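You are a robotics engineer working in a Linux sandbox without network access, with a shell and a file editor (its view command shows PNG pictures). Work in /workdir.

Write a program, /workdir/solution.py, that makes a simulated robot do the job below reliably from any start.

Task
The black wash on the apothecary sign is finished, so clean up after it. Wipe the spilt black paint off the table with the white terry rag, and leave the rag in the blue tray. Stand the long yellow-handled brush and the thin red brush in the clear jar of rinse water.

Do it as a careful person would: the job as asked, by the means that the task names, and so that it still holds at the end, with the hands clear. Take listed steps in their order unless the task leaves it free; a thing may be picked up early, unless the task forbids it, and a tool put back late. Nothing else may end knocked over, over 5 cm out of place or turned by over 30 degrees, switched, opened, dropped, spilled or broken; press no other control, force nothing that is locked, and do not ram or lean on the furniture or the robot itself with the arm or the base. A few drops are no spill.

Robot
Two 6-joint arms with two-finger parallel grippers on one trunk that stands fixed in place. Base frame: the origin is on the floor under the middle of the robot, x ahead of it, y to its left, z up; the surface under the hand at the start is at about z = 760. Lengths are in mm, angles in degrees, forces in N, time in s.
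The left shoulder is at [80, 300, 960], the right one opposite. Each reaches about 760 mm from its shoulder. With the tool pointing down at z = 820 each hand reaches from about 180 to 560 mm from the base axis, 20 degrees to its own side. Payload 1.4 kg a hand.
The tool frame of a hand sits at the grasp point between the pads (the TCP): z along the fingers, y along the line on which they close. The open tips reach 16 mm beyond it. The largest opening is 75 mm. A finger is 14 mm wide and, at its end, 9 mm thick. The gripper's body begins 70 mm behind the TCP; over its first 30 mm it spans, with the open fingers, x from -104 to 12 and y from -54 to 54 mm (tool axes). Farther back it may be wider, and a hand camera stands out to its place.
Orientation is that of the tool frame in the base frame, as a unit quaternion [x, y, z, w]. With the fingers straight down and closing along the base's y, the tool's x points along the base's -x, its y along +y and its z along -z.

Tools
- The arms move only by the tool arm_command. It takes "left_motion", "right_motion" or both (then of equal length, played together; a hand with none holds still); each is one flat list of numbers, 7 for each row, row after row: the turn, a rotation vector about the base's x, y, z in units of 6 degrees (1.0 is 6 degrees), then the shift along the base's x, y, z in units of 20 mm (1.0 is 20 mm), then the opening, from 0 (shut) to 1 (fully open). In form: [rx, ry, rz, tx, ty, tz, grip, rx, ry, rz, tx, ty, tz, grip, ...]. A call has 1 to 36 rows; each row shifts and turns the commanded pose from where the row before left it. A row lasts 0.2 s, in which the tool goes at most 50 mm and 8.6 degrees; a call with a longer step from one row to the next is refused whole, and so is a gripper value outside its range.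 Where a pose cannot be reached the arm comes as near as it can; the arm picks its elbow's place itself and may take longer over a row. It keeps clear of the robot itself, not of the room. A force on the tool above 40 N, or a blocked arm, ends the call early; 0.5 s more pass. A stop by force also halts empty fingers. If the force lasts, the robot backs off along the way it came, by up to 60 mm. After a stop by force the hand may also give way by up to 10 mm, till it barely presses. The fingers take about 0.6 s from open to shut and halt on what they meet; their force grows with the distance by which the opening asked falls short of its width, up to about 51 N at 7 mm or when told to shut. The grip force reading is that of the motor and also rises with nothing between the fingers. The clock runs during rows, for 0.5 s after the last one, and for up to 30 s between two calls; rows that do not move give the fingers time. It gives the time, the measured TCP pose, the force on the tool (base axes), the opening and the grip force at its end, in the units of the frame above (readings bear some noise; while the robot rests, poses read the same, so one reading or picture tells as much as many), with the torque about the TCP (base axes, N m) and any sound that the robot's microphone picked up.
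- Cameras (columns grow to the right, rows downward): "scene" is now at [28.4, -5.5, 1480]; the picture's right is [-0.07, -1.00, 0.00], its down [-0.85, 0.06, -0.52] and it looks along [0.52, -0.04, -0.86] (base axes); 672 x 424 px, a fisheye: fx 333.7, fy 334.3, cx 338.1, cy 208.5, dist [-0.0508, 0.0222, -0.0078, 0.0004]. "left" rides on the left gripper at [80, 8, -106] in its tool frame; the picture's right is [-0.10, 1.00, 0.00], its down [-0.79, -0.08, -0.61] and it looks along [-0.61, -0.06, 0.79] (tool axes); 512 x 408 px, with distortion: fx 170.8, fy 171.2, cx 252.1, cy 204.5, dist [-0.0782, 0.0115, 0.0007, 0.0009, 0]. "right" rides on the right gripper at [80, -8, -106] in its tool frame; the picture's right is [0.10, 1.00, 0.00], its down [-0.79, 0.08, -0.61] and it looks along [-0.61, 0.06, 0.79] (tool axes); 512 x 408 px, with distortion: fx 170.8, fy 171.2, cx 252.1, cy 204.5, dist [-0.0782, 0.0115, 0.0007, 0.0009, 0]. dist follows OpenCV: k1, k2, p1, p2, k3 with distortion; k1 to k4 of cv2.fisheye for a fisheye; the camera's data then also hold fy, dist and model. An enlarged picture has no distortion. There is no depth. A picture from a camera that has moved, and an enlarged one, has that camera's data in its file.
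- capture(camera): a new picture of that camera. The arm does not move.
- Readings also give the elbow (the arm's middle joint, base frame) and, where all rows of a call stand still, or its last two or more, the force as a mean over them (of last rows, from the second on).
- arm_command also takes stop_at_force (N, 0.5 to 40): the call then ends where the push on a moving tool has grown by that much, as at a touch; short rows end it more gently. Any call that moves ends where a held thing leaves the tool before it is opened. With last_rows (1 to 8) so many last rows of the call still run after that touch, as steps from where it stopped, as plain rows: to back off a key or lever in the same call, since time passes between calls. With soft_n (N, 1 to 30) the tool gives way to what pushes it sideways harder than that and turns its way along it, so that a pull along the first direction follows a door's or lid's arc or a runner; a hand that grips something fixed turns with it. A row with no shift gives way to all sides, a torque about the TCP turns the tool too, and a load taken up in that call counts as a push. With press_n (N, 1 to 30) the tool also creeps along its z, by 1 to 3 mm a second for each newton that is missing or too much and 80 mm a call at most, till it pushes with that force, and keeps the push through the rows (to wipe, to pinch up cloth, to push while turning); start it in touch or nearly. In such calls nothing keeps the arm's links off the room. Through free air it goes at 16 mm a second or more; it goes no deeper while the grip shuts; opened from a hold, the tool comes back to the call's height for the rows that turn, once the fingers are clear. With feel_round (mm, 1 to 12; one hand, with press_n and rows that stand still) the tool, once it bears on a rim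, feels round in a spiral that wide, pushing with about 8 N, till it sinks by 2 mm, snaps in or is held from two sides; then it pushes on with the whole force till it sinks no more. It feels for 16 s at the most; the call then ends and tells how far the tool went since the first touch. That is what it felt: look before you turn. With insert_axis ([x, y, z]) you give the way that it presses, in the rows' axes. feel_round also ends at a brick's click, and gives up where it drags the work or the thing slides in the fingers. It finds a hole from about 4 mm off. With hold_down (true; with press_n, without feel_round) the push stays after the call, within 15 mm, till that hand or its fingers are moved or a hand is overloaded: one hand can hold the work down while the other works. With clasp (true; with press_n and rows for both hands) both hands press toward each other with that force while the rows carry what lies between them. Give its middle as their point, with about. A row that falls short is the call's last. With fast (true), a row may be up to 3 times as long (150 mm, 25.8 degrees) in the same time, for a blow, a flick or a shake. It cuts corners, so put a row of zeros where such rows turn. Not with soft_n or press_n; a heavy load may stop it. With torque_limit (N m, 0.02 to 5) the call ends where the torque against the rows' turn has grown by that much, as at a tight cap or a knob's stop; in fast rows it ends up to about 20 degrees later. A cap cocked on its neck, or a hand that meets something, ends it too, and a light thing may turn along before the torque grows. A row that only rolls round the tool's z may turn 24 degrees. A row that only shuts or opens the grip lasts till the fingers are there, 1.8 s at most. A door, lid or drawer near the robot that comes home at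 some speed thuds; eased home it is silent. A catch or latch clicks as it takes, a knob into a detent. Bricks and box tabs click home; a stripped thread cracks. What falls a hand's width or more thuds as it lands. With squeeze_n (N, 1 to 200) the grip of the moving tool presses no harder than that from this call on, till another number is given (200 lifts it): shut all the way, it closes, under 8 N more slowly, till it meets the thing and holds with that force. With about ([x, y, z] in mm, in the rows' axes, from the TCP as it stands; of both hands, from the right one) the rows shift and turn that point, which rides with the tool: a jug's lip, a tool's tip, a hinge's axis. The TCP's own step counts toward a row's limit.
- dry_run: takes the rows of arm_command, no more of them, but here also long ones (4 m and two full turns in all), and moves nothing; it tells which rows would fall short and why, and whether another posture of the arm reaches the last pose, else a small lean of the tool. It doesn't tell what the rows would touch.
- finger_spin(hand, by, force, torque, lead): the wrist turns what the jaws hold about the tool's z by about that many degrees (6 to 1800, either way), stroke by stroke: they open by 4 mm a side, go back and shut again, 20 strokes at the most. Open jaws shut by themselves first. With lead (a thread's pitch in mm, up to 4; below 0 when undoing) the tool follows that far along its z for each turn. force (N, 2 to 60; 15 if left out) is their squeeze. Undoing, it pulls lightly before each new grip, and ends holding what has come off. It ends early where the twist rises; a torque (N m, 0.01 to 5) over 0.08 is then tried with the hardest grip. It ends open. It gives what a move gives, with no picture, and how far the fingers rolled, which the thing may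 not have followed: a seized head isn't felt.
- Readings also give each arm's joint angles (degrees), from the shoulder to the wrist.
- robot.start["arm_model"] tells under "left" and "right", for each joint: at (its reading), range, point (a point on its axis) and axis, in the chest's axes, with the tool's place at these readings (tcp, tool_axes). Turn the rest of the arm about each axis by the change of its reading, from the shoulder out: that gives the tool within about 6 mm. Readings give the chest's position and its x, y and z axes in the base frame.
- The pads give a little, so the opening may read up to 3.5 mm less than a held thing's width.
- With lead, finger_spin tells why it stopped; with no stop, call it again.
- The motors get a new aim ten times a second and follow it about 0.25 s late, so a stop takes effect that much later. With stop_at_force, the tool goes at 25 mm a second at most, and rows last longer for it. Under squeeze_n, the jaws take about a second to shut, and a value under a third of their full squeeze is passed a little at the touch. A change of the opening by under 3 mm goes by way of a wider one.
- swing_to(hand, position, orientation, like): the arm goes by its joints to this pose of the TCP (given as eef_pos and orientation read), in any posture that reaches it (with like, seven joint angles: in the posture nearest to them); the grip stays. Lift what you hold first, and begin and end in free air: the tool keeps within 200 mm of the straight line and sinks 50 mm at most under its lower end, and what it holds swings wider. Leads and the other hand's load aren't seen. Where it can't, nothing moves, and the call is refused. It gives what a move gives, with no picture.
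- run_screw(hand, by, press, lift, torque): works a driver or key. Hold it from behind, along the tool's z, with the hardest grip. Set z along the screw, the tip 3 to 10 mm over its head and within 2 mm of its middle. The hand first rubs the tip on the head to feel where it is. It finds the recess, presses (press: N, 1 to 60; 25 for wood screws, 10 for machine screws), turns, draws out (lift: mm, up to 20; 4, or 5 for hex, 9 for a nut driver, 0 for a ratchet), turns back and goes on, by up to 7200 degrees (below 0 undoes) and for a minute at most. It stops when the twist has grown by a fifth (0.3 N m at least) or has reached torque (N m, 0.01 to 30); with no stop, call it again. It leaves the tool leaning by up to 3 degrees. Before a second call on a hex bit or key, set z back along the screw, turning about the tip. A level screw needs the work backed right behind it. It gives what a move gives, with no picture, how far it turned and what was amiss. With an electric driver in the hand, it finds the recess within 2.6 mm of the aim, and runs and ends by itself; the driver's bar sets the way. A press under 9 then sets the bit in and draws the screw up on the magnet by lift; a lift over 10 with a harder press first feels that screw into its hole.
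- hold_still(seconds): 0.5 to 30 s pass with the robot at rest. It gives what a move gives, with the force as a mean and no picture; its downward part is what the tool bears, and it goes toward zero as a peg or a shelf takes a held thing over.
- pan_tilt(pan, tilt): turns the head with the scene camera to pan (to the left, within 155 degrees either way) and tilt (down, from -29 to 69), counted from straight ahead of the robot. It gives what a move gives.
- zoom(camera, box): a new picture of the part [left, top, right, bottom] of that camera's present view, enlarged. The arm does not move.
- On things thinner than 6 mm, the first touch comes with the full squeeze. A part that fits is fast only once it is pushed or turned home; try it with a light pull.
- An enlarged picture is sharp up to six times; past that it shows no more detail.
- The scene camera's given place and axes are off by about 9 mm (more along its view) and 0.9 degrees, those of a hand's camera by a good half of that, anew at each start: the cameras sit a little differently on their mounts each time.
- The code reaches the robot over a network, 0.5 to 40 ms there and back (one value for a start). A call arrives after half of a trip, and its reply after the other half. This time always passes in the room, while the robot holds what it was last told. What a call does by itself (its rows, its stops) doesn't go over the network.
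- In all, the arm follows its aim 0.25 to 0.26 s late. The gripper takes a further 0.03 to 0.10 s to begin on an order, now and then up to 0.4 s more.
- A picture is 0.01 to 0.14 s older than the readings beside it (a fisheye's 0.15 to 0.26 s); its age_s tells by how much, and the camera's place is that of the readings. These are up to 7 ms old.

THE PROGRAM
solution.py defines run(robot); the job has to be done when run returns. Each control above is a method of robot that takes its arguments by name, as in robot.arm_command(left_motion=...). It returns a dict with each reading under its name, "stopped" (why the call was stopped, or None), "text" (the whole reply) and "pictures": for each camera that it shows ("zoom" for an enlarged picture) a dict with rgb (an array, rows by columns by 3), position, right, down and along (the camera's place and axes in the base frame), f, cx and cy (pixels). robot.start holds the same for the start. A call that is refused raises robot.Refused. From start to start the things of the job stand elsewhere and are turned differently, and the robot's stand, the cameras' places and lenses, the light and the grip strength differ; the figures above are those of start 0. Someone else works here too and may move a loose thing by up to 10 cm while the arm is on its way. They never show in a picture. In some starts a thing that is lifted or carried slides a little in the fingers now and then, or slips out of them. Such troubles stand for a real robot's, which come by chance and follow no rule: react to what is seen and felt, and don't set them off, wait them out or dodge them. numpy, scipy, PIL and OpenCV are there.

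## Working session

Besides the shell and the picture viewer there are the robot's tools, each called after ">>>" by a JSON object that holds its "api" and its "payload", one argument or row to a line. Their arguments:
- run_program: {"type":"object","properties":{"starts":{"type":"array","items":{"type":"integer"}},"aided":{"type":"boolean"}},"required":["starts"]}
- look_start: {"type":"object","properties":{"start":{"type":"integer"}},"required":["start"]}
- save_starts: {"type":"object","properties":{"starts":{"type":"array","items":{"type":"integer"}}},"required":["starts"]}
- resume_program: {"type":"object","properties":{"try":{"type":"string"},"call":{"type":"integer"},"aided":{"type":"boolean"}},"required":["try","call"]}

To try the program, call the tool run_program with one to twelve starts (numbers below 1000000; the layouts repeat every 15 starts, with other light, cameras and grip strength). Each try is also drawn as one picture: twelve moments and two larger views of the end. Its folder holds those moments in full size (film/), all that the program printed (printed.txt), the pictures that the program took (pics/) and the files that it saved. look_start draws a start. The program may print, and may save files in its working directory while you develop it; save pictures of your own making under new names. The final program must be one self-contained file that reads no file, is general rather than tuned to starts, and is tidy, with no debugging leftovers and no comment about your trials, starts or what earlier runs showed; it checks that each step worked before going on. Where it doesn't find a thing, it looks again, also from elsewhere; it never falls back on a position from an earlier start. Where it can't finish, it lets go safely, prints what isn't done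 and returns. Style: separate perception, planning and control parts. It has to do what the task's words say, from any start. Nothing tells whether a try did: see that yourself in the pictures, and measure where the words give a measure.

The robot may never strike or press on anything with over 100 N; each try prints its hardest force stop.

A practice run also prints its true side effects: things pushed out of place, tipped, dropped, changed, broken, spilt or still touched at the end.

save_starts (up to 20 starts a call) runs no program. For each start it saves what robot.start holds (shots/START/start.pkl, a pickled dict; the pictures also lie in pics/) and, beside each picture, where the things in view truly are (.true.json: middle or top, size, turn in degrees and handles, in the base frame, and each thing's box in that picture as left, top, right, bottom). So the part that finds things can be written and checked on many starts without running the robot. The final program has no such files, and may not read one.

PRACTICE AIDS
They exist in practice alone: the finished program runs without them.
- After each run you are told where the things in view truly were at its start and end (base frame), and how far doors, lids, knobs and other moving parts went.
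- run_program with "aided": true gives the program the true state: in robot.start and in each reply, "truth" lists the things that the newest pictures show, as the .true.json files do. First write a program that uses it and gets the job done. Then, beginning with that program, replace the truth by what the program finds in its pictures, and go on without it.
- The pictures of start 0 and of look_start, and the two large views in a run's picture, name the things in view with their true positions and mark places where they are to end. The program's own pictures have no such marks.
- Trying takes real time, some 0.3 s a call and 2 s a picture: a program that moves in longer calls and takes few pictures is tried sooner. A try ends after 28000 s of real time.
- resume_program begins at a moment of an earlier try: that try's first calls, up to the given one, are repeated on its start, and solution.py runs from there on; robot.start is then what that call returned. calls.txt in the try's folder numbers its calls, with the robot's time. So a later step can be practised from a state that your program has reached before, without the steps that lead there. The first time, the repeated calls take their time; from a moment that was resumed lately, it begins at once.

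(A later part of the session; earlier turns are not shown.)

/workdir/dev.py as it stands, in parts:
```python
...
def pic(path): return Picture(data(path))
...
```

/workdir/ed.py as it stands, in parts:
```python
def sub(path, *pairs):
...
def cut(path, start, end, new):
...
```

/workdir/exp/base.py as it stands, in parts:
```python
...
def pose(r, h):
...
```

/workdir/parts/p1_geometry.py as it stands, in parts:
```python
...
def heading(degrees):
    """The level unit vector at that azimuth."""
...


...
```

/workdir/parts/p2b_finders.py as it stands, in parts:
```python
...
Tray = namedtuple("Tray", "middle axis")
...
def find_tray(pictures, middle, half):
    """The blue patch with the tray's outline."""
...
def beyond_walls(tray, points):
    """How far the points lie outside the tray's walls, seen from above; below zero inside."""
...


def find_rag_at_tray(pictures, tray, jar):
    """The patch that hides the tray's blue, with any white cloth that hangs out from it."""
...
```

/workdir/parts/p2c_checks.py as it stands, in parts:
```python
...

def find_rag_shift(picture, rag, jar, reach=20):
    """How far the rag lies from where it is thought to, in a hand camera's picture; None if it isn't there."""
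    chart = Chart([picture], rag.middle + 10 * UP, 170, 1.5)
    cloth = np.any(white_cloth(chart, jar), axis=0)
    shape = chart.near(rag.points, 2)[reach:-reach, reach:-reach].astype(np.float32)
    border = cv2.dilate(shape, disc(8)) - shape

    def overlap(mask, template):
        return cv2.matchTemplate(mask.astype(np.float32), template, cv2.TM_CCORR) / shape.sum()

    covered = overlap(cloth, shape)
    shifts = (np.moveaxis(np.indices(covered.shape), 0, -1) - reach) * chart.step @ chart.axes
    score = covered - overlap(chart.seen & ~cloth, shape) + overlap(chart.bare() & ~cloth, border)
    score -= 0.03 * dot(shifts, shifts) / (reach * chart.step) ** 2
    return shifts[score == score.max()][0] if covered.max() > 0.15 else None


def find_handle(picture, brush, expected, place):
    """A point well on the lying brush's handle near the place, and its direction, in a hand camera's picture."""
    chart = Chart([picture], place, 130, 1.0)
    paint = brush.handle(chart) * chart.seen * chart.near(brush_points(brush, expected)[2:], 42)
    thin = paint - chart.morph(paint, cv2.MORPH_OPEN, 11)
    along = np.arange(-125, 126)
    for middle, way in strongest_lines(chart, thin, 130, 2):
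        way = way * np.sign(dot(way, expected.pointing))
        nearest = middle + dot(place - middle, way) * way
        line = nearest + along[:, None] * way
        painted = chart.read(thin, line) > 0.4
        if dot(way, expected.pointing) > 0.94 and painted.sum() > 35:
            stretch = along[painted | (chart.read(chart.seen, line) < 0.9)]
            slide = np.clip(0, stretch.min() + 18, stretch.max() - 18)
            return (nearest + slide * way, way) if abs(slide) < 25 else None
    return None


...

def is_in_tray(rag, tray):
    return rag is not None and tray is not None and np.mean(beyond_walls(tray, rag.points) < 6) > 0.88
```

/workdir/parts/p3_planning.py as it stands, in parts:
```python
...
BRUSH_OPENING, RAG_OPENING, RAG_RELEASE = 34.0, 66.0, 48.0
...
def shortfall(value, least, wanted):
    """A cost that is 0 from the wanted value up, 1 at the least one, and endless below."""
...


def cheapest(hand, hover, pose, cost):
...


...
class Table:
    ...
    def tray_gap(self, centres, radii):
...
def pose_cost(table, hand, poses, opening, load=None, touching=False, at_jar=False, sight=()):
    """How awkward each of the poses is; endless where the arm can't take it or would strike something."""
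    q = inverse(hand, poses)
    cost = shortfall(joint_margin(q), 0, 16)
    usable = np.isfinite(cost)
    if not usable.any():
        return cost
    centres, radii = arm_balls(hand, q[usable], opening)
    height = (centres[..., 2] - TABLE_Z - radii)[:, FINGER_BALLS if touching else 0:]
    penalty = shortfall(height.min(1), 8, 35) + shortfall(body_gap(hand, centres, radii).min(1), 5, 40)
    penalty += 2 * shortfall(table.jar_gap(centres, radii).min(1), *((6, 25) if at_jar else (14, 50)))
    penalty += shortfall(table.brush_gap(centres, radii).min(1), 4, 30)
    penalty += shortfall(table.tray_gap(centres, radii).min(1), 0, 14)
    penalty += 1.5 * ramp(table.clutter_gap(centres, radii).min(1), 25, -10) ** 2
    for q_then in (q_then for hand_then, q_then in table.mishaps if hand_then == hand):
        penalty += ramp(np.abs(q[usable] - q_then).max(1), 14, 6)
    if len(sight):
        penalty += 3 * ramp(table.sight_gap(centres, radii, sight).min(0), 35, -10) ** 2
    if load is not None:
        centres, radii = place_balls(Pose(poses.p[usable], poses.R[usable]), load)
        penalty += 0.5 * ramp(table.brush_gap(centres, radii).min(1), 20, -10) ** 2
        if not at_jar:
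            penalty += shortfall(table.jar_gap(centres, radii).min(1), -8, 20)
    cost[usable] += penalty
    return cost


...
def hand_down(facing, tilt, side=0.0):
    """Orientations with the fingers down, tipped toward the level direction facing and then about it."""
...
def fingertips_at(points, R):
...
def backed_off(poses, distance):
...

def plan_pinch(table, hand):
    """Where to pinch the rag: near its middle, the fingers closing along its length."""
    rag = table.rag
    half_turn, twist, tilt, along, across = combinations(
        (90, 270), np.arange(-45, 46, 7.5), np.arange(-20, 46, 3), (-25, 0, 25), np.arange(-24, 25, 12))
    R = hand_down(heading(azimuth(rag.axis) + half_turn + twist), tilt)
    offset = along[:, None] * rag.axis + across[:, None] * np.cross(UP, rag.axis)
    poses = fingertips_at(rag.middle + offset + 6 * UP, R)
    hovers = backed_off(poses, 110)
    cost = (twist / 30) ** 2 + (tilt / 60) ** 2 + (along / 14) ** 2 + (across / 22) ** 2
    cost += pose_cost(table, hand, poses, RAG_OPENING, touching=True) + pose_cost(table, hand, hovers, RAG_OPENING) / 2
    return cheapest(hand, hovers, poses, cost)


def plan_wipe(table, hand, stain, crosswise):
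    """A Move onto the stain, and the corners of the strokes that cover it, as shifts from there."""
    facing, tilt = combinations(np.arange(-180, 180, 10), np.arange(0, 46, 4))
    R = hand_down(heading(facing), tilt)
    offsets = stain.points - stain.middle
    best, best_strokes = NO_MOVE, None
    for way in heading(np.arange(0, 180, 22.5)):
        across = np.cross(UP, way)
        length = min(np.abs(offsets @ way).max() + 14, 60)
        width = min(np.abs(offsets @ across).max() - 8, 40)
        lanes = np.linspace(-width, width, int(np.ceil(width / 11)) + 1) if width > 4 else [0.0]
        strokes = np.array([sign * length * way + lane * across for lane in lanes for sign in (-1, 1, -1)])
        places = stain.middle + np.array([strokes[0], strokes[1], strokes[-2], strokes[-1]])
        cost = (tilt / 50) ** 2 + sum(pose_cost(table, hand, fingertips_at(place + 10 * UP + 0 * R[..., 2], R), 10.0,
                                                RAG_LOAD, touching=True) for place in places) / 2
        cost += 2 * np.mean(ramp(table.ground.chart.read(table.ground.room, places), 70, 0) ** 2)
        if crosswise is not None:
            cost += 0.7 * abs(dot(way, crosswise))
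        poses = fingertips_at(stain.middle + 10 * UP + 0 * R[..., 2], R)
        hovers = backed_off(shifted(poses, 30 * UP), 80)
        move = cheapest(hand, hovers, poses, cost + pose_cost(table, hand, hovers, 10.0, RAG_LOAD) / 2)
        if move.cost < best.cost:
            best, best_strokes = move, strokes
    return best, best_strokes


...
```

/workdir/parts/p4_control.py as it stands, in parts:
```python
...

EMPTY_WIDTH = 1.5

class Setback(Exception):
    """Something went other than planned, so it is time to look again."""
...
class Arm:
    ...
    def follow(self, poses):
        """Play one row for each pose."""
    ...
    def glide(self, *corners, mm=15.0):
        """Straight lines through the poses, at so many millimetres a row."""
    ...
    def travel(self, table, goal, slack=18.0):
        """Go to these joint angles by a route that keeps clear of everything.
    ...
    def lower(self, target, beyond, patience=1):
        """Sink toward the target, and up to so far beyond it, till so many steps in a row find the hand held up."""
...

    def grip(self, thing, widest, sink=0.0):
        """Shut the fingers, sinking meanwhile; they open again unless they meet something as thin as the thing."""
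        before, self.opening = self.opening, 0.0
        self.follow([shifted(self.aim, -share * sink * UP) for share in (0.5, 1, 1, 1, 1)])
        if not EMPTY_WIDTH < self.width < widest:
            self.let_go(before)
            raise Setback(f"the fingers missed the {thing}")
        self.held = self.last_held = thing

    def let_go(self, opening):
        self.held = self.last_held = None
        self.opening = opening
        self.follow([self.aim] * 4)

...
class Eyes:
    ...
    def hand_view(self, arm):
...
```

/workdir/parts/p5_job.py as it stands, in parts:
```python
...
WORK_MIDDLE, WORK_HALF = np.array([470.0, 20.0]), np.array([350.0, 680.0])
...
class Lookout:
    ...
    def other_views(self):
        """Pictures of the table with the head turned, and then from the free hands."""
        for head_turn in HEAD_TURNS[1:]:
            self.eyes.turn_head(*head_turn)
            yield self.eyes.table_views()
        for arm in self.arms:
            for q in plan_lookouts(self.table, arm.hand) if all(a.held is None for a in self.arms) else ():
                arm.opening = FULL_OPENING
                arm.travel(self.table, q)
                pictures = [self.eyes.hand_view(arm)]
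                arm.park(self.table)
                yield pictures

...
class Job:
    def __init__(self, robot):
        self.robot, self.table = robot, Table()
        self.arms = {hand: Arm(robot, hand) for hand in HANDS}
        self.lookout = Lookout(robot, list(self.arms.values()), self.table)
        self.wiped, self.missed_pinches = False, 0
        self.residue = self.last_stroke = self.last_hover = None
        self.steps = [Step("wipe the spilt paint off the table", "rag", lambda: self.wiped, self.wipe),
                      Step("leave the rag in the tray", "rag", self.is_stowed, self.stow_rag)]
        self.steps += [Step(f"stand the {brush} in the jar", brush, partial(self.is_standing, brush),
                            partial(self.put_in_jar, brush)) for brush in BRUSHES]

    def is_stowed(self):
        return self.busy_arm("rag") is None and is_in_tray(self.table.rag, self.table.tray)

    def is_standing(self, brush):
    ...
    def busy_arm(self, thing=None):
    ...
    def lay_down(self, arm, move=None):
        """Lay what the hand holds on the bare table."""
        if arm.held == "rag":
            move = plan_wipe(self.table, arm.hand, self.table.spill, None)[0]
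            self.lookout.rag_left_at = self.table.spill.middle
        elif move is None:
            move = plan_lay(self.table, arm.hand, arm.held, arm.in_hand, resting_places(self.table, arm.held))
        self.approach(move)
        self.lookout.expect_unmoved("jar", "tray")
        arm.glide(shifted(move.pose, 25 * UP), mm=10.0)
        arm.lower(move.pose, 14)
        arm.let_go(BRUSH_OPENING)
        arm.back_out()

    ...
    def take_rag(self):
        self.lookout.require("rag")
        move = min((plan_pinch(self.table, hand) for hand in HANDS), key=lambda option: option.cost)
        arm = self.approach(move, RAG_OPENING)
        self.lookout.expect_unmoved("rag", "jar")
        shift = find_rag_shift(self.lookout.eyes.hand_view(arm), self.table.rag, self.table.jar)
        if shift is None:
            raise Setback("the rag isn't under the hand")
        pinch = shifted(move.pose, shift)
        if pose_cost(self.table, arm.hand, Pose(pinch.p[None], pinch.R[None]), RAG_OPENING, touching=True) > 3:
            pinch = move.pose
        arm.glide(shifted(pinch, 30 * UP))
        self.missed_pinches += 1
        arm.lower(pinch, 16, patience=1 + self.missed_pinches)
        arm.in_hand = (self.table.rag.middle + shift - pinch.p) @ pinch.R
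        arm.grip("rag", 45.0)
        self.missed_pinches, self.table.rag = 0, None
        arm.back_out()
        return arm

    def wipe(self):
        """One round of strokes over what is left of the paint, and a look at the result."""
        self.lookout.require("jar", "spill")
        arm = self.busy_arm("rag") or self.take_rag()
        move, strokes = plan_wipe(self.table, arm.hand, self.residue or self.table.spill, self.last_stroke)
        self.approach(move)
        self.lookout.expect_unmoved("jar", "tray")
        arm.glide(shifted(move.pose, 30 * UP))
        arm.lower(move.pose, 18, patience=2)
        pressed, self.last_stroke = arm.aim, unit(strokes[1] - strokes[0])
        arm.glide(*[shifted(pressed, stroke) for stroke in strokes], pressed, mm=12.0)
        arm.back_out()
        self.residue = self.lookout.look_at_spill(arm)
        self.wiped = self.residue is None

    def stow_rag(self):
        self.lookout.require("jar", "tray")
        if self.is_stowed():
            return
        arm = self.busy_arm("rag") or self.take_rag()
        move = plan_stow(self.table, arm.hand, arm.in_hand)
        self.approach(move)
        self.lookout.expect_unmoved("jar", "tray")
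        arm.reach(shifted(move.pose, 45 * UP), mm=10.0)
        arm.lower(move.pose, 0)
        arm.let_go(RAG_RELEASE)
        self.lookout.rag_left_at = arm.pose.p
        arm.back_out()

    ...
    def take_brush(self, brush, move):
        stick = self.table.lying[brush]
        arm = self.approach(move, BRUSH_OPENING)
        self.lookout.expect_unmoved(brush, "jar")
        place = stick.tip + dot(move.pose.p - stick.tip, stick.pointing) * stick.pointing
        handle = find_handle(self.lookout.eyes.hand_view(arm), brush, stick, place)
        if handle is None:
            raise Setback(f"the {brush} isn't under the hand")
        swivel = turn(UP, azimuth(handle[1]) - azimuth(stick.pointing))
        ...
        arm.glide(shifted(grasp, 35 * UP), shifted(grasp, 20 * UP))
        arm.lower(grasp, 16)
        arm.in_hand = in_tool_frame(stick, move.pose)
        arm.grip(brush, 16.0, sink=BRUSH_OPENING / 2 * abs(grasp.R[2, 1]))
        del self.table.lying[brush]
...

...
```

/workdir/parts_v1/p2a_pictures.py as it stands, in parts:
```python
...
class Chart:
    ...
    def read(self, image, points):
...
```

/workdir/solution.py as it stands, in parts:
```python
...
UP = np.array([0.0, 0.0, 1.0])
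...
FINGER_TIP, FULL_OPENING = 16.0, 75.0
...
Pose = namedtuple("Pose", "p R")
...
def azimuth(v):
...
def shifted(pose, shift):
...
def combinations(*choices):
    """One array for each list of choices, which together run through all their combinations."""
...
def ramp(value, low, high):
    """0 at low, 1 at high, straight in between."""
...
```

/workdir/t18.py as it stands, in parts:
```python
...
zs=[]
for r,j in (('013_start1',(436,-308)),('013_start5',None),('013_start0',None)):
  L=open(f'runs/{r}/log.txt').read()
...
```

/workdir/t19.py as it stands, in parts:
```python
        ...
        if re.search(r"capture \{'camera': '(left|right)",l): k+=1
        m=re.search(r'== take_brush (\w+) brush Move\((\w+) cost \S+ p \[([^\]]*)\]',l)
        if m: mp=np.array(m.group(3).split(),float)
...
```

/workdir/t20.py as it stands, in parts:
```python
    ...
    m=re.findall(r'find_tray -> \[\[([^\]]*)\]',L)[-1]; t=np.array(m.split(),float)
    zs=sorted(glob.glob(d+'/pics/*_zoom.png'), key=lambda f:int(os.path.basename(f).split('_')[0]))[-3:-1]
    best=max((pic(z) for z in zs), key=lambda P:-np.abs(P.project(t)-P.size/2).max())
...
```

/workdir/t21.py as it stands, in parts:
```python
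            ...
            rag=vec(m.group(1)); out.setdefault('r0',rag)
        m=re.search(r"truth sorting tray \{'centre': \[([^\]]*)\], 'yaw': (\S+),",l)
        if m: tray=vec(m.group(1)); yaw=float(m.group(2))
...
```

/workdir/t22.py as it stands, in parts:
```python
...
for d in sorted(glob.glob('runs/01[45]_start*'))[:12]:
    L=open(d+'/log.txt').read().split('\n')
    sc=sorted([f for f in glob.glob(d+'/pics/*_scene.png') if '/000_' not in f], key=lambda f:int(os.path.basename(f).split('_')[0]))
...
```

View /workdir/view/a.png

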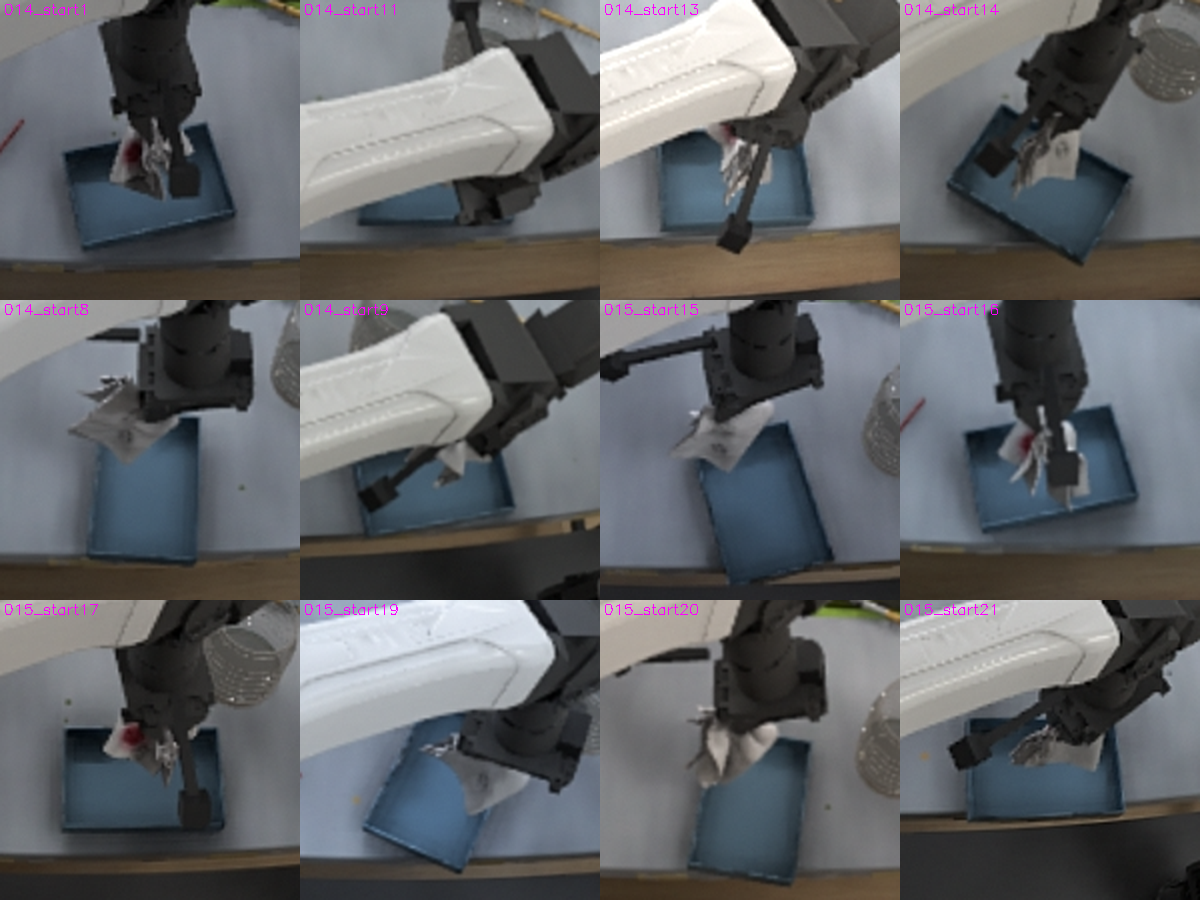

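```bash
cd /workdir && cat > t23.py <<'EOF'
from dev import *
import re
def vec(s): return np.array(s.replace(',',' ').split(),float)
np.set_printoptions(precision=0, suppress=True, formatter={'float':lambda x:'%4.0f'%x})
for d in sorted(glob.glob('runs/01[3-9]_start*')):
    if d.endswith(('013_start1','015_start17')): continue
    L=open(d+'/log.txt').read()
    zs=sorted(glob.glob(d+'/pics/*_zoom.png'), key=lambda f:int(os.path.basename(f).split('_')[0]))[-3:-1]
    P=[pic(z) for z in zs]
    jar=vec(re.findall(r'fit_jar -> \[([^\]]*)\]',L)[-1])
    tray=find_tray(P,WORK_MIDDLE,WORK_HALF); rag=find_rag_at_tray(P,tray,jar)
    m=re.findall(r"truth terry rag \{'centre': \[([^\]]*)\], 'corners': (\[\[.*\]\]), 'top_z': ([\d.]+)",L)[-1]
    c=vec(m[0]); co=np.array(eval(m[1]))
    m2=re.findall(r"truth sorting tray \{'centre': \[([^\]]*)\], 'yaw': (\S+),",L)[-1]
    T=Tray(vec(m2[0]),heading(float(m2[1])))
    b=beyond_walls(tray,rag.points)
    print(d[5:].ljust(12),'true off',(c-T.middle)[:2],'seen-true',(rag.middle-tray.middle-(c-T.middle))[:2],'top',m[2],'corner out %3.0f'%beyond_walls(T,co).max(),'| share>0 %.2f >3 %.2f >6 %.2f max %3.0f'%(np.mean(b>0),np.mean(b>3),np.mean(b>6),np.percentile(b,99)),'mid %3.0f'%beyond_walls(tray,rag.middle))
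EOF
python3 t23.py
```

```text
013_start0   true off [  30   27] seen-true [   1   -4] top 810.0 corner out  -3 | share>0 0.00 >3 0.00 >6 0.00 max  -5 mid -45
013_start2   true off [  -6    2] seen-true [  -1    7] top 813.0 corner out  -5 | share>0 0.00 >3 0.00 >6 0.00 max -12 mid -53
013_start4   true off [  -3  -15] seen-true [   6   -5] top 809.0 corner out  -0 | share>0 0.01 >3 0.00 >6 0.00 max   1 mid -43
013_start5   true off [   0   13] seen-true [  -9   -1] top 812.0 corner out  -5 | share>0 0.00 >3 0.00 >6 0.00 max  -6 mid -49
013_start6   true off [  10   -5] seen-true [  -6   -6] top 831.0 corner out -22 | share>0 0.00 >3 0.00 >6 0.00 max -17 mid -56
014_start1   true off [  -3   -3] seen-true [  -0    4] top 830.0 corner out  -5 | share>0 0.00 >3 0.00 >6 0.00 max -17 mid -57
014_start11  true off [  -1   23] seen-true [  -3    7] top 827.0 corner out  -5 | share>0 0.00 >3 0.00 >6 0.00 max  -8 mid -55
014_start13  true off [   3    4] seen-true [  -2    4] top 824.0 corner out  -1 | share>0 0.00 >3 0.00 >6 0.00 max  -4 mid -59
014_start14  true off [  -6   -7] seen-true [  -2   -6] top 813.0 corner out  -8 | share>0 0.00 >3 0.00 >6 0.00 max  -8 mid -60
014_start8   true off [  31   27] seen-true [   4   -1] top 814.0 corner out   8 | share>0 0.10 >3 0.06 >6 0.03 max   8 mid -32
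014_start9   true off [   6   -2] seen-true [   4    0] top 823.0 corner out  -6 | share>0 0.00 >3 0.00 >6 0.00 max -14 mid -50
015_start15  true off [  53   39] seen-true [  -4   -5] top 814.0 corner out  19 | share>0 0.05 >3 0.01 >6 0.00 max   3 mid -35
015_start16  true off [ -28   28] seen-true [   1    3] top 835.0 corner out  -0 | share>0 0.00 >3 0.00 >6 0.00 max  -2 mid -40
015_start19  true off [ -20  -22] seen-true [  -5   -5] top 829.0 corner out  16 | share>0 0.15 >3 0.11 >6 0.08 max  16 mid -24
015_start20  true off [  17   29] seen-true [   5   -2] top 818.0 corner out  22 | share>0 0.09 >3 0.08 >6 0.06 max  17 mid -29
015_start21  true off [   5   -2] seen-true [   0    1] top 830.0 corner out -14 | share>0 0.00 >3 0.00 >6 0.00 max -17 mid -55
015_start22  true off [  14   -1] seen-true [  -6   -1] top 819.0 corner out  -8 | share>0 0.00 >3 0.00 >6 0.00 max -11 mid -58
015_start23  true off [   1   13] seen-true [  -0   -1] top 845.0 corner out   9 | share>0 0.02 >3 0.01 >6 0.00 max   3 mid -48
```

```bash
cd /workdir && awk '/== take_brush red/{n++} n>=2{print} /== survey/{if(n>=2) exit}' runs/015_start19/log.txt | grep -v "truth terry\|truth flat\|has_moved\|capture\|plan_route\|zoom" | sed -E "s/ F \[.*//; s/Stick\(tip [^>]*->/->/" | cut -c1-200 | head -24; grep -n -B7 "missed the red" runs/015_start22/log.txt | cut -c1-190 | head -8; grep -n "truth water" runs/015_start22/log.txt | cut -c1-120; grep -h "grip at" runs/01[2-5]*/log.txt | sed -E 's/.* w ([0-9.]+) .*/\1/' | sort -n | uniq -c | tr '\n' ';' | tr -s ' '
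```

```text
== take_brush red brush Move(right cost 0.08 p [ 327.6 -538.2  775.8] q [-53.2  36.1 109.2  36.2   9.9  81. ])
  #126 t=198 right travel at [ 320.7 -547.8  830.6] tipz 814.8 lag [-0.2 -2.7  0.7] [-0.8 -0.2  0.3] w 33.3
    find_handle red brush -> [[ 330.7 -532.9  763. ], [0.7 0.7 0. ]]
  #129 t=199 right glide at [ 331.  -537.5  798.4] tipz 782.6 lag [ 0.3 -4.6  2.6] [-0.7 -0.4  0. ] w 33.3
  #133 t=202 right lower at [ 331.8 -534.5  780.4] tipz 764.6 lag [ 2.5 -6.3 12.6] [-1.3 -0.4  0.3] w 33.5
     truth detail brush {'centre': [374.0, -482.0, 764.0], 'yaw': 46.0, 'tilt': 58, 'foot_top_z': [758.0, 770.0]}
  #134 t=204 right grip at [ 329.4 -529.6  779.5] tipz 763.8 lag [ 0.1 -1.4 11.7] [-0.  -0.3  0.1] w 3.0
     truth detail brush {'centre': [369.0, -488.0, 827.0], 'yaw': 46.0, 'tilt': 58, 'foot_top_z': [822.0, 833.0]}
  #135 t=206 right glide at [ 324.1 -535.   843.7] tipz 828.0 lag [ 0.2  4.6 -6.2] [ 0.9  0.5 -0.1] w 3.0
== stand_brush right
== hold_over_jar right
    plan_stand red brush -> Move(right cost 1.13 p [ 367.3 -249.8  917.1] q [-17.1  -8.3 155.9 -22.6  62.2 -26. ])
  #136 STOPPED stopped in row 6 (right hand): the held thing left the tool; the commanded pose is now the measured one
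     text: stopped in row 6 (right hand): the held thing left the tool; the commanded pose is now the measured one
     truth detail brush {'centre': [402.0, -466.0, 763.0], 'yaw': 29.0, 'tilt': 180, 'foot_top_z': [760.0, 766.0]}
  #136 t=208 right travel at [ 359.5 -515.2  906.9] tipz 891.7 lag [0. 0. 0.] [0. 0. 0.] w 0.0
!! setback in hold_over_jar the red brush slipped out of the right hand
!! setback in stand_brush the red brush slipped out of the right hand
!! setback in put_in_jar the red brush slipped out of the right hand
== recover
== locate_jar [., .]
    jar_guesses -> [[ 360. -240.  760.], [648.  78. 760.]]
    fit_jar -> [ 363. -241.  760.]
== look_into_jar . [yellow brush, red brush]
199-    has_moved -> False
200-  #93 capture {'camera': 'left'}
201-    find_handle red brush Stick(tip [488.6 273.  763. ] dir [-13.6  99.1   0. ] az 98 scale 1.0 match 0.99) -> [[497.6 128.  763. ], [-0.2  1.  -0. ]]
202-  #94 t=144 left glide at [498.9 130.8 795.1] tipz 779.1 lag [ 1.3  2.8 -0.9] [ 0.1  0.2 -0.4] w 33.5 F [4.2, -1.4, -0.6]
203-  #95 t=145 left lower at [499.8 128.2 793.1] tipz 777.1 lag [2.8 1.5 4.1] [ 0.  -0.3 -0.6] w 33.5 F [3.6, -1.5, 0.1]
204-  #97 t=148 left let_go at [498.7 128.8 789.9] tipz 773.9 lag [1.7 2.1 0.9] [ 0.  -0.2 -0.3] w 33.9 F [3.1, -1.1, 0.4]
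205-  #97 t=148 left grip at [498.7 128.8 789.9] tipz 773.9 lag [1.7 2.1 0.9] [ 0.  -0.2 -0.3] w 33.9 F [3.1, -1.1, 0.4]
206:!! setback in take_brush the fingers missed the red brush
3:     truth water jar {'centre': [371.0, -266.0, 825.0], 'yaw': 7.0, 'tilt': 0, 'foot_top_z': [760.0, 890.0]}
274:     truth water jar {'centre': [372.0, -267.0, 825.0], 'yaw': 7.0, 'tilt': 0, 'foot_top_z': [760.0, 890.0]}
299:     truth water jar {'centre': [373.0, -267.0, 825.0], 'yaw': 7.0, 'tilt': 0, 'foot_top_z': [760.0, 890.0]}
 2 3.0; 6 3.1; 3 3.2; 7 3.3; 4 3.4; 2 3.5; 2 3.6; 1 3.7; 1 3.8; 1 6.5; 1 6.6; 2 6.8; 1 6.9; 2 7.0; 2 7.2; 2 7.3; 3 7.4; 1 7.5; 4 7.6; 2 7.7; 3 7.9; 2 8.0; 2 8.1; 3 8.3; 3 8.4; 3 8.5; 5 8.6; 2 8.7; 1 8.8; 1 8.9; 1 9.3; 1 11.6; 3 33.7; 2 33.9;
```

```bash
cd /workdir && cat > t24.py <<'EOF'
from dev import *
import re
def vec(s): return np.array(s.replace(',',' ').split(),float)
res={'yellow':[],'red':[]}
for d in sorted(sum((glob.glob(a) for a in sys.argv[1:]),[])):
    T={}; cur=None
    for l in open(d+'/log.txt'):
        m=re.search(r"truth (flat|detail).*'centre': \[([^\]]*)\], 'yaw': (\S+),",l)
        if m: T['yellow' if m.group(1)=='flat' else 'red']=(vec(m.group(2)),float(m.group(3)))
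        m=re.search(r'== take_brush (\w+)',l)
        if m: cur=m.group(1)
        m=re.search(r' (lower|grip) at \[([^\]]*)\] tipz (\S+) lag \[([^\]]*)\].* w (\S+)',l)
        if m and cur:
            if m.group(1)=='lower': b=T[cur]; p0=vec(m.group(2)); tz=m.group(3); lag=vec(m.group(4))[2]
            else:
                if float(m.group(5))<16:
                    n=heading(b[1]+90)
                    res[cur].append('%+.0f/%+.0f(%s)'%((T[cur][0]-b[0])@n,(vec(m.group(2))-p0)@n,m.group(5)))
                cur=None
for k in res: print(k,'brush/hand shift (width):',' '.join(res[k]))
EOF
python3 t24.py 'runs/01[2-5]_*'
```

```text
yellow brush/hand shift (width): -2/-6(8.5) +4/+2(8.3) -6/-7(8.1) +4/+4(7.5) +10/+5(8.0) +2/+0(6.6) -8/-2(8.4) -1/-1(7.6) -1/-1(8.0) -2/-2(7.0) -1/-4(7.2) -12/-3(7.4) -1/-3(8.5) -2/-3(7.2) -4/-2(7.9) -0/+2(7.3) +1/-1(8.5) -8/-8(7.0) -1/-2(6.9) +0/-1(7.3) +4/-0(8.6) -3/-2(7.6) -5/-2(7.4) +3/+5(7.7)
red brush/hand shift (width): -7/-4(3.1) +14/+4(3.4) -1/-4(3.3) -4/-4(3.3) +10/+10(3.4) -13/-5(3.6) +5/+3(3.3) +0/-2(3.2) -7/-6(3.3) +3/+2(3.2) +17/+11(3.6) +6/+6(3.1) -20/-14(3.3) +1/-2(3.3) +3/-1(3.5) +1/+2(3.4) -11/-3(3.5) -3/+1(3.3) +1/+3(3.2) +12/+6(3.8) -6/-3(3.0) -11/-8(11.6) +4/+0(3.4) +8/+5(3.0) +6/+2(3.1) +0/-3(3.1) -8/-13(3.7) +2/-2(3.1) +1/+2(3.1)
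```

```bash
cd /workdir && python3 - <<'EOF'
from ed import *
cut('parts/p2c_checks.py','def find_rag_shift(','def find_handle(','')
cut('parts/p2c_checks.py','def is_in_tray(',None,'''def is_in_tray(rag, tray, leeway):
    """Whether the rag lies well inside the tray's walls."""
    if rag is None or tray is None:
        return False
    return max(beyond_walls(tray, rag.middle) + 37, np.percentile(beyond_walls(tray, rag.points), 96) - 3) < leeway


''')
cut('parts/p3_planning.py','def plan_pinch(','def plan_wipe(','''def plan_pinch(table, hand):
    """Where to pinch the rag: near its middle and, if it lies spread out, with the fingers closing along it."""
    rag, steps = table.rag, np.arange(-24, 25, 12)
    sides = np.array([rag.axis, np.cross(UP, rag.axis)])
    spread_out = ramp(np.divide(*np.std(rag.points @ sides.T, axis=0)), 1.15, 1.6)
    facing, tilt, along, across = combinations(np.arange(0, 360, 10), np.arange(-16, 45, 4), steps, steps)
    R = hand_down(heading(azimuth(rag.axis) + facing), tilt)
    poses = fingertips_at(rag.middle + np.c_[along, across] @ sides + 6 * UP, R)
    hovers = backed_off(poses, 110)
    cost = (tilt / 60) ** 2 + (along ** 2 + across ** 2) / 22 ** 2
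    cost += spread_out * (4 * np.cos(np.radians(facing)) ** 2 + (along / 18) ** 2)
    cost += pose_cost(table, hand, poses, RAG_OPENING, touching=True) + pose_cost(table, hand, hovers, RAG_OPENING) / 2
    return cheapest(hand, hovers, poses, cost)


def rag_in_hand(rag, pose):
    """Where the middle of the rag will hang, in the tool frame, once it is pinched from this pose."""
    return (rag.middle - 14 * UP - pose.p) @ pose.R * [1, 0, 1]


''')
sub('parts/p3_planning.py',('shortfall(table.tray_gap(centres, radii).min(1), 0, 14)','shortfall(table.tray_gap(centres, radii).min(1), 2, 20)'))
sub('parts/p5_job.py',('''        shift = find_rag_shift(self.lookout.eyes.hand_view(arm), self.table.rag, self.table.jar)
        if shift is None:
            raise Setback("the rag isn't under the hand")
        pinch = shifted(move.pose, shift)
        if pose_cost(self.table, arm.hand, Pose(pinch.p[None], pinch.R[None]), RAG_OPENING, touching=True) > 3:
            pinch = move.pose
        arm.glide(shifted(pinch, 30 * UP))
        self.missed_pinches += 1
        arm.lower(pinch, 16, patience=1 + self.missed_pinches)
        arm.in_hand = (self.table.rag.middle + shift - pinch.p) @ pinch.R
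''','''        arm.glide(shifted(move.pose, 30 * UP))
        self.missed_pinches += 1
        arm.lower(move.pose, 16, patience=1 + self.missed_pinches)
        arm.in_hand = rag_in_hand(self.table.rag, move.pose)
'''),
('self.wiped, self.missed_pinches = False, 0','self.wiped, self.missed_pinches, self.stowings = False, 0, 0'),
('''        return self.busy_arm("rag") is None and is_in_tray(self.table.rag, self.table.tray)
''','''        """The oftener the rag has been set in the tray, the less neatly it need lie there."""
        leeway = 5.0 * max(self.stowings - 1, 0)
        return self.busy_arm("rag") is None and is_in_tray(self.table.rag, self.table.tray, leeway)
'''),
('''        arm.let_go(RAG_RELEASE)
''','''        arm.let_go(RAG_RELEASE)
        self.stowings += 1
'''),
('''        arm.lower(move.pose, 14)
        arm.let_go(BRUSH_OPENING)''','''        arm.touch_down(move.pose)
        arm.let_go(BRUSH_OPENING)'''),
('        arm.lower(grasp, 16)\n','        arm.touch_down(grasp)\n'),
('''                arm.opening = FULL_OPENING
                arm.travel(self.table, q)''','''                arm.travel(self.table, q)'''))
cut('parts/p4_control.py','    def grip(','    def let_go(','''    def touch_down(self, target):
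        """Set the fingertips on the table, and take the push off them so that they can slide on it."""
        self.lower(target, 16)
        if self.pose.p[2] > target.p[2] + 7:
            self.lower(target, 16)
        self.follow([shifted(self.aim, 6 * UP)])

    def grip(self, thing, widest, sink=0.0):
        """Shut the fingers, sinking meanwhile; they open again unless they meet something as thin as the thing."""
        before, self.opening = self.opening, 0.0
        try:
            self.follow([shifted(self.aim, -share * sink * UP) for share in (0.5, 1, 1, 1, 1)])
            if not EMPTY_WIDTH < self.width < widest:
                raise Setback(f"the fingers missed the {thing}")
        except Setback:
            self.let_go(before)
            raise
        self.held = self.last_held = thing

''')
sub('parts/p4_control.py',('EMPTY_WIDTH = 1.5','EMPTY_WIDTH = 1.2'))
EOF
cat >> dbg/log.py <<'EOF'
import os as _os
_HOOK = '/workdir/dbg/hook.py'
EOF
sed -i '$d' dbg/log.py; sed -i '$d' dbg/log.py
cat > build.sh <<'EOF'
#!/bin/bash
cd /workdir
if [ "$1" = final ]; then cat parts/p*.py > solution.py; else cat parts/p*.py $1 dbg/log.py > solution.py; fi
python -c "import ast;ast.parse(open('solution.py').read())" && wc -l solution.py
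EOF
cat > dbg/offstow.py <<'EOF'

# practice: set the rag down off-centre the first time, to try the second pinch
_ps, _n_stow = plan_stow, [0]
def plan_stow(table, hand, middle):
    m = _ps(table, hand, middle); _n_stow[0] += 1
    if _n_stow[0] > 1: return m
    rs = np.random.default_rng(int(table.tray.middle[0] * 10))
    s = rs.choice([-1, 1]) * rs.uniform(0, 45) * table.tray.axis + rs.choice([-1, 1]) * rs.uniform(30, 55) * np.cross(UP, table.tray.axis)
    if not np.isfinite(pose_cost(table, hand, Pose((m.pose.p + s + 20 * UP)[None], m.pose.R[None]), 40.0, touching=True)[0]): s = -s
    return m._replace(hover=shifted(m.hover, s), pose=shifted(m.pose, s + 8 * UP))
BRUSHES_ALL, BRUSHES = BRUSHES, BRUSHES
_init = Job.__init__
def _i(self, robot):
    _init(self, robot); self.steps = self.steps[:2]
Job.__init__ = _i
EOF
./build.sh dbg/offstow.py; R=1 python3 t12.py 0 1 3 8 13 2>&1 | cut -c1-200 | tail -20
```

```text
1754 solution.py
Traceback (most recent call last):
  File "/workdir/t12.py", line 8, in <module>
    t=table_of(i); print(i,'jar',t.jar)
  File "<string>", line 6, in table_of
IndexError: list index out of range
```

```bash
cd /workdir && cat t11.py t12.py
```

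```text
exec(open('dev.py').read())
import pickle
M,H=[470,30],[350,680]
def table_of(i):
    fs=sorted(glob.glob(f'runs/009_start{i}/pics/*_zoom.png'))
    P=[pic(f) for f in fs[:2]]; t=Table(); t.eye=P[0].eye
    t.tray=find_tray(P,M,H); t.jar=fit_jar(pic(fs[2]),jar_guesses(P,M,H)[0])
    t.spill=find_spill(P,M,H,t.jar); t.rag=find_rag(P,M,H,t.jar)
    t.lying={b:find_lying_brush(P,M,H,b) for b in (YELLOW_BRUSH,RED_BRUSH)}
    t.ground=map_ground(P,M,H,t.jar,np.concatenate([t.spill.points]+[brush_points(*x) for x in t.lying.items()]))
    return t
if __name__=='__main__':
    ims=[]
    for i in (1,3,5,9,12,13):
        t=table_of(i); im=rel(t.ground.chart); r=flip(t.ground.room); im[r==0]=im[r==0]//2+np.array([120,0,0],np.uint8); im[flip(t.ground.inland)==0]//=3
        ims.append(cv2.resize(im,None,fx=1.6,fy=1.6))
    tile(ims,2)
__name__='x'
exec(open('t11.py').read())
def show(n,m,t0):
    if not np.isfinite(m.cost): print('  ',n,'NONE'); return
    z=m.pose.R[:,2]
    print('  ',n,m.hand,'cost %.2f'%m.cost,'p',np.round(m.pose.p[:2]),'q',np.round(inverse(m.hand,m.pose)).astype(int),'down %.0f az %.0f'%(np.degrees(np.arccos(-z[2])),azimuth(z)),'%.1fs'%(time.time()-t0),end=' ')
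for i in map(int,sys.argv[1:]):
    t=table_of(i); print(i,'jar',t.jar)
    if 'R' in os.environ:
        fs=sorted(glob.glob(f'runs/009_start{i}/pics/*_zoom.png')); print('   at tray',find_rag_at_tray([pic(f) for f in fs[:2]],t.tray,t.jar), t.rag.middle)
        t0=time.time(); m=min((plan_pinch(t,h) for h in HANDS),key=lambda m:m.cost); show('pinch',m,t0); print()
        h=m.hand; mid=(t.rag.middle-m.pose.p)@m.pose.R
        t0=time.time(); m,s=plan_wipe(t,h,t.spill,None); show('wipe',m,t0); print(len(s),azimuth(s[1]-s[0]))
        t0=time.time(); m=plan_stow(t,h,mid); show('stow',m,t0); print()
        continue
    t.rag=None
    for b in (YELLOW_BRUSH,RED_BRUSH):
      for k in range(3):
        t0=time.time(); m,lay=plan_brush(t,b,t.lying[b]); show(b.name,m,t0)
        if not np.isfinite(m.cost): break
        held=in_tool_frame(t.lying[b],m.pose); print('held',held.tip)
        if lay is not None:
            show('  LAY',lay,t0); t.lying[b]=in_base_frame(held,lay.pose); print(t.lying[b].tip,azimuth(t.lying[b].pointing).round(), plan_route(t,m.hand,inverse(m.hand,m.hover),inverse(m.hand,lay.hover),10,brush_load(b,held)) is not None); continue
        t0=time.time(); s=plan_stand(t,m.hand,b,held); show('  stand',s,t0); st=in_base_frame(held,s.pose); print('lean az %.0f'%azimuth(-st.pointing),'z %.0f'%st.tip[2],end=' ')
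        t0=time.time(); r=plan_route(t,m.hand,inverse(m.hand,m.hover),inverse(m.hand,s.hover),10,brush_load(b,held)); print('route',None if r is None else len(r),'%.1f'%(time.time()-t0))
        way=heading(0.); tip=t.jar+5*UP-45*way; t.standing[b]=st._replace(tip=tip,pointing=unit(tip-(t.jar+130*UP+42*way))); del t.lying[b]
        break
```

```bash
cd /workdir && sed -i 's/mid=(t.rag.middle-m.pose.p)@m.pose.R/mid=rag_in_hand(t.rag,m.pose)/' t12.py && R=1 python3 t12.py 1 3 8 13 2>&1 | cut -c1-200 | tail -20
```

```text
1 jar [ 423. -305.  760.]
   at tray None [643.  130.4 760. ]
   pinch left cost 1.78 p [635. 131.] q [-17  68  48  33   7 -11] down 32 az -5 0.1s 
   wipe left cost 0.19 p [483.   4.] q [-34  56  67  38  -5  15] down 20 az -50 0.2s 9 90.0
   stow left cost 1.29 p [324. -41.] q [-59  41  89  49   2 101] down 2 az 20 0.0s 
3 jar [550.  33. 760.]
   at tray None [394.7 519.8 760. ]
   pinch left cost 1.50 p [395. 520.] q [34 49 82 50  0 -8] down 0 az 0 0.4s 
   wipe left cost 0.00 p [377. 313.] q [ -6  26 121  33   0  84] down 0 az 0 0.3s 9 135.0
   stow left cost 1.25 p [319. 117.] q [-29  25 116  39   1 -64] down 1 az 36 0.0s 
8 jar [ 502. -265.  760.]
   at tray None [680.4  86.8 760. ]
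   pinch left cost 2.07 p [670.  89.] q [-20  76  36  29   4  -5] down 40 az -13 0.1s 
   wipe left cost 0.98 p [516. -40.] q [-33  59  66  25 -21  31] down 36 az -70 0.2s 9 90.0
   stow left cost 1.32 p [351. -51.] q [-52  49  74  50  -7  43] down 10 az -95 0.0s 
13 jar [ 477. -300.  760.]
   at tray None [649.7  41.  760. ]
   pinch left cost 1.66 p [639.  42.] q [-27  73  40  29  15 -18] down 40 az -3 0.1s 
   wipe left cost 0.42 p [491. -83.] q [-40  61  60  28 -10  17] down 32 az -60 0.1s 12 45.0
   stow left cost 1.87 p [ 318. -179.] q [-65  59  56  46  21 -46] down 28 az -15 0.0s 
```

>>> {"api": "run_program", "payload": {
  "starts": [15,16,19,20,24,26],
  "aided": true
}}

```text
start 15: the program ran to its end; ended at 224 s after 145 calls; force stops 0; side effects: none; picture: runs/016_start15/film.png
truly, at the start (base frame, mm): terry rag middle [607.0, 130.0, 769.0]; sorting tray top [278.0, -61.0, 762.0], turned -169.0 degrees; flat paint brush middle [538.0, -296.0, 767.0], turned 63.0 degrees; water jar middle [353.0, -240.0, 825.0], turned -42.0 degrees; detail brush middle [387.0, 251.0, 763.0], turned -78.0 degrees; tube cap middle [577.0, -325.0, 784.0], turned 92.0 degrees; pearl grey paint tube middle [660.0, -323.0, 773.0], turned 92.0 degrees; tube cap middle [498.0, 442.0, 784.0], turned 93.0 degrees; lamp black paint tube middle [581.0, 446.0, 773.0], turned 93.0 degrees; tube cap middle [503.0, 545.0, 784.0], turned 87.0 degrees; apothecary sign middle [686.0, -111.0, 766.0], turned -90.0 degrees; felt sheet middle [711.0, -117.0, 761.0]; antique gold paint tube middle [586.0, 540.0, 773.0], turned 87.0 degrees; dragonfly middle [800.0, -301.0, 762.0], turned -89.0 degrees; tube cap middle [493.0, 613.0, 784.0], turned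 92.0 degrees; sorting tray middle [278.0, -61.0, 772.0], turned -166.0 degrees
truly, at the end (base frame, mm): terry rag middle [309.0, -65.0, 778.0]; sorting tray top [278.0, -61.0, 762.0], turned -169.0 degrees; flat paint brush middle [538.0, -296.0, 767.0], turned 63.0 degrees; water jar middle [353.0, -240.0, 825.0], turned -42.0 degrees; detail brush middle [387.0, 251.0, 763.0], turned -78.0 degrees; tube cap middle [493.0, 613.0, 784.0], turned 92.0 degrees; tube cap middle [503.0, 545.0, 784.0], turned 87.0 degrees; tube cap middle [498.0, 700.0, 784.0], turned 90.0 degrees; tube cap middle [498.0, 442.0, 784.0], turned 93.0 degrees
Not done: wipe the spilt paint off the table.
clock 223.7 calls 145

start 16: the program ran to its end; ended at 124 s after 88 calls; force stops 0; side effects: none; picture: runs/016_start16/film.png
truly, at the start (base frame, mm): terry rag middle [657.0, 130.0, 769.0]; sorting tray top [346.0, -37.0, 762.0], turned 100.0 degrees; flat paint brush middle [588.0, -296.0, 767.0], turned 63.0 degrees; water jar middle [436.0, -308.0, 825.0], turned -92.0 degrees; detail brush middle [362.0, 163.0, 763.0], turned 148.0 degrees; tube cap middle [548.0, 442.0, 784.0], turned 93.0 degrees; lamp black paint tube middle [631.0, 446.0, 773.0], turned 93.0 degrees; sorting tray middle [346.0, -37.0, 772.0], turned 103.0 degrees; tube cap middle [553.0, 545.0, 784.0], turned 87.0 degrees; tube cap middle [627.0, -325.0, 784.0], turned 92.0 degrees; antique gold paint tube middle [636.0, 540.0, 773.0], turned 87.0 degrees; tube cap middle [543.0, 613.0, 784.0], turned 92.0 degrees; copper paint tube middle [626.0, 617.0, 773.0], turned 92.0 degrees; pearl grey paint tube middle [710.0, -323.0, 773.0], turned 92.0 degrees; paint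 palette middle [793.0, 162.0, 766.0], turned -90.0 degrees; tube cap middle [548.0, 700.0, 784.0], turned 90.0 degrees
truly, at the end (base frame, mm): terry rag middle [333.0, -24.0, 779.0]; sorting tray top [346.0, -35.0, 762.0], turned 100.0 degrees; flat paint brush middle [588.0, -296.0, 767.0], turned 63.0 degrees; water jar middle [436.0, -308.0, 825.0], turned -92.0 degrees; detail brush middle [362.0, 163.0, 763.0], turned 148.0 degrees
All done.
clock 124.0 calls 88

start 19: the program ran to its end; ended at 117 s after 76 calls; force stops 0; side effects: none; picture: runs/016_start19/film.png
truly, at the start (base frame, mm): terry rag middle [607.0, 230.0, 769.0]; sorting tray top [293.0, -51.0, 762.0], turned -29.0 degrees; flat paint brush middle [538.0, -196.0, 767.0], turned 63.0 degrees; water jar middle [372.0, -231.0, 825.0], turned 63.0 degrees; detail brush middle [305.0, 203.0, 763.0], turned 88.0 degrees; tube cap middle [577.0, -225.0, 784.0], turned 92.0 degrees; pearl grey paint tube middle [660.0, -223.0, 773.0], turned 92.0 degrees; tube cap middle [498.0, 542.0, 784.0], turned 93.0 degrees; lamp black paint tube middle [581.0, 546.0, 773.0], turned 93.0 degrees; dragonfly middle [800.0, -201.0, 762.0], turned -89.0 degrees; sorting tray middle [293.0, -51.0, 772.0], turned -26.0 degrees; apothecary sign middle [686.0, -11.0, 766.0], turned -90.0 degrees; tube cap middle [503.0, 645.0, 784.0], turned 87.0 degrees; paint palette middle [743.0, 262.0, 766.0], turned -90.0 degrees; felt sheet middle [711.0, -17.0, 761.0]; antique gold paint tube middle [586.0, 640.0, 773.0], turned 87.0 degrees
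truly, at the end (base frame, mm): terry rag middle [275.0, -44.0, 778.0]; sorting tray top [293.0, -51.0, 762.0], turned -29.0 degrees; flat paint brush middle [538.0, -196.0, 767.0], turned 63.0 degrees; water jar middle [372.0, -231.0, 825.0], turned 63.0 degrees; detail brush middle [305.0, 203.0, 763.0], turned 88.0 degrees
All done.
clock 117.0 calls 76

start 20: the program ran to its end; ended at 88 s after 59 calls; force stops 0; side effects: none; picture: runs/016_start20/film.png
truly, at the start (base frame, mm): terry rag middle [657.0, 80.0, 769.0]; sorting tray top [334.0, -65.0, 762.0], turned -13.0 degrees; flat paint brush middle [588.0, -346.0, 767.0], turned 63.0 degrees; water jar middle [390.0, -244.0, 825.0], turned -4.0 degrees; detail brush middle [485.0, 285.0, 763.0], turned -154.0 degrees; tube cap middle [548.0, 392.0, 784.0], turned 93.0 degrees; lamp black paint tube middle [631.0, 396.0, 773.0], turned 93.0 degrees; tube cap middle [553.0, 495.0, 784.0], turned 87.0 degrees; sorting tray middle [334.0, -65.0, 772.0], turned -10.0 degrees; tube cap middle [543.0, 563.0, 784.0], turned 92.0 degrees; antique gold paint tube middle [636.0, 490.0, 773.0], turned 87.0 degrees; tube cap middle [627.0, -375.0, 784.0], turned 92.0 degrees; copper paint tube middle [626.0, 567.0, 773.0], turned 92.0 degrees; tube cap middle [548.0, 650.0, 784.0], turned 90.0 degrees; pearl grey paint tube middle [710.0, -373.0, 773.0], turned 92.0 degrees; olive green paint tube middle [631.0, 650.0, 773.0], turned 90.0 degrees
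truly, at the end (base frame, mm): terry rag middle [332.0, -72.0, 784.0]; sorting tray top [334.0, -65.0, 762.0], turned -13.0 degrees; flat paint brush middle [588.0, -346.0, 767.0], turned 63.0 degrees; water jar middle [390.0, -244.0, 825.0], turned -4.0 degrees; detail brush middle [485.0, 285.0, 763.0], turned -154.0 degrees
All done.
clock 87.3 calls 59

start 24: the program ran to its end; ended at 146 s after 101 calls; force stops 0; side effects: none; picture: runs/016_start24/film.png
truly, at the start (base frame, mm): terry rag middle [607.0, 130.0, 769.0]; sorting tray top [266.0, -242.0, 762.0], turned 92.0 degrees; flat paint brush middle [538.0, -296.0, 767.0], turned 63.0 degrees; water jar middle [430.0, -210.0, 825.0], turned -90.0 degrees; detail brush middle [291.0, 155.0, 763.0], turned 151.0 degrees; sorting tray middle [266.0, -242.0, 772.0], turned 95.0 degrees; tube cap middle [498.0, 442.0, 784.0], turned 93.0 degrees; lamp black paint tube middle [581.0, 446.0, 773.0], turned 93.0 degrees; tube cap middle [503.0, 545.0, 784.0], turned 87.0 degrees; tube cap middle [577.0, -325.0, 784.0], turned 92.0 degrees; antique gold paint tube middle [586.0, 540.0, 773.0], turned 87.0 degrees; tube cap middle [493.0, 613.0, 784.0], turned 92.0 degrees; pearl grey paint tube middle [660.0, -323.0, 773.0], turned 92.0 degrees; copper paint tube middle [576.0, 617.0, 773.0], turned 92.0 degrees; paint palette middle [743.0, 162.0, 766.0], turned -90.0 degrees; felt scrap middle [790.0, 287.0, 772.0]
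truly, at the end (base frame, mm): terry rag middle [261.0, -254.0, 784.0]; sorting tray top [272.0, -253.0, 762.0], turned 93.0 degrees; flat paint brush middle [538.0, -296.0, 767.0], turned 63.0 degrees; water jar middle [430.0, -210.0, 825.0], turned -90.0 degrees; detail brush middle [291.0, 155.0, 763.0], turned 151.0 degrees; sorting tray middle [272.0, -253.0, 772.0], turned 96.0 degrees; tube cap middle [493.0, 613.0, 784.0], turned 92.0 degrees
Looking again: the tray has moved
All done.
clock 145.6 calls 101

start 26: the program ran to its end; ended at 135 s after 88 calls; force stops 0; side effects: none; picture: runs/016_start26/film.png
truly, at the start (base frame, mm): terry rag middle [657.0, 130.0, 769.0]; sorting tray top [332.0, -135.0, 762.0], turned 85.0 degrees; flat paint brush middle [588.0, -296.0, 767.0], turned 63.0 degrees; water jar middle [480.0, -210.0, 825.0], turned -90.0 degrees; detail brush middle [464.0, 224.0, 763.0], turned -97.0 degrees; sorting tray middle [332.0, -135.0, 772.0], turned 88.0 degrees; tube cap middle [627.0, -325.0, 784.0], turned 92.0 degrees; lamp black paint tube middle [631.0, 446.0, 773.0], turned 93.0 degrees; tube cap middle [553.0, 545.0, 784.0], turned 87.0 degrees; pearl grey paint tube middle [710.0, -323.0, 773.0], turned 92.0 degrees; antique gold paint tube middle [636.0, 540.0, 773.0], turned 87.0 degrees; tube cap middle [543.0, 613.0, 784.0], turned 92.0 degrees; apothecary sign middle [736.0, -111.0, 766.0], turned -90.0 degrees; copper paint tube middle [626.0, 617.0, 773.0], turned 92.0 degrees; felt sheet middle [761.0, -117.0, 761.0]; paint palette middle [793.0, 162.0, 766.0], turned -90.0 degrees
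truly, at the end (base frame, mm): terry rag middle [325.0, -116.0, 782.0]; sorting tray top [326.0, -116.0, 762.0], turned 84.0 degrees; flat paint brush middle [588.0, -296.0, 767.0], turned 63.0 degrees; water jar middle [480.0, -210.0, 825.0], turned -90.0 degrees; detail brush middle [464.0, 224.0, 763.0], turned -97.0 degrees
All done.
clock 134.8 calls 88
```

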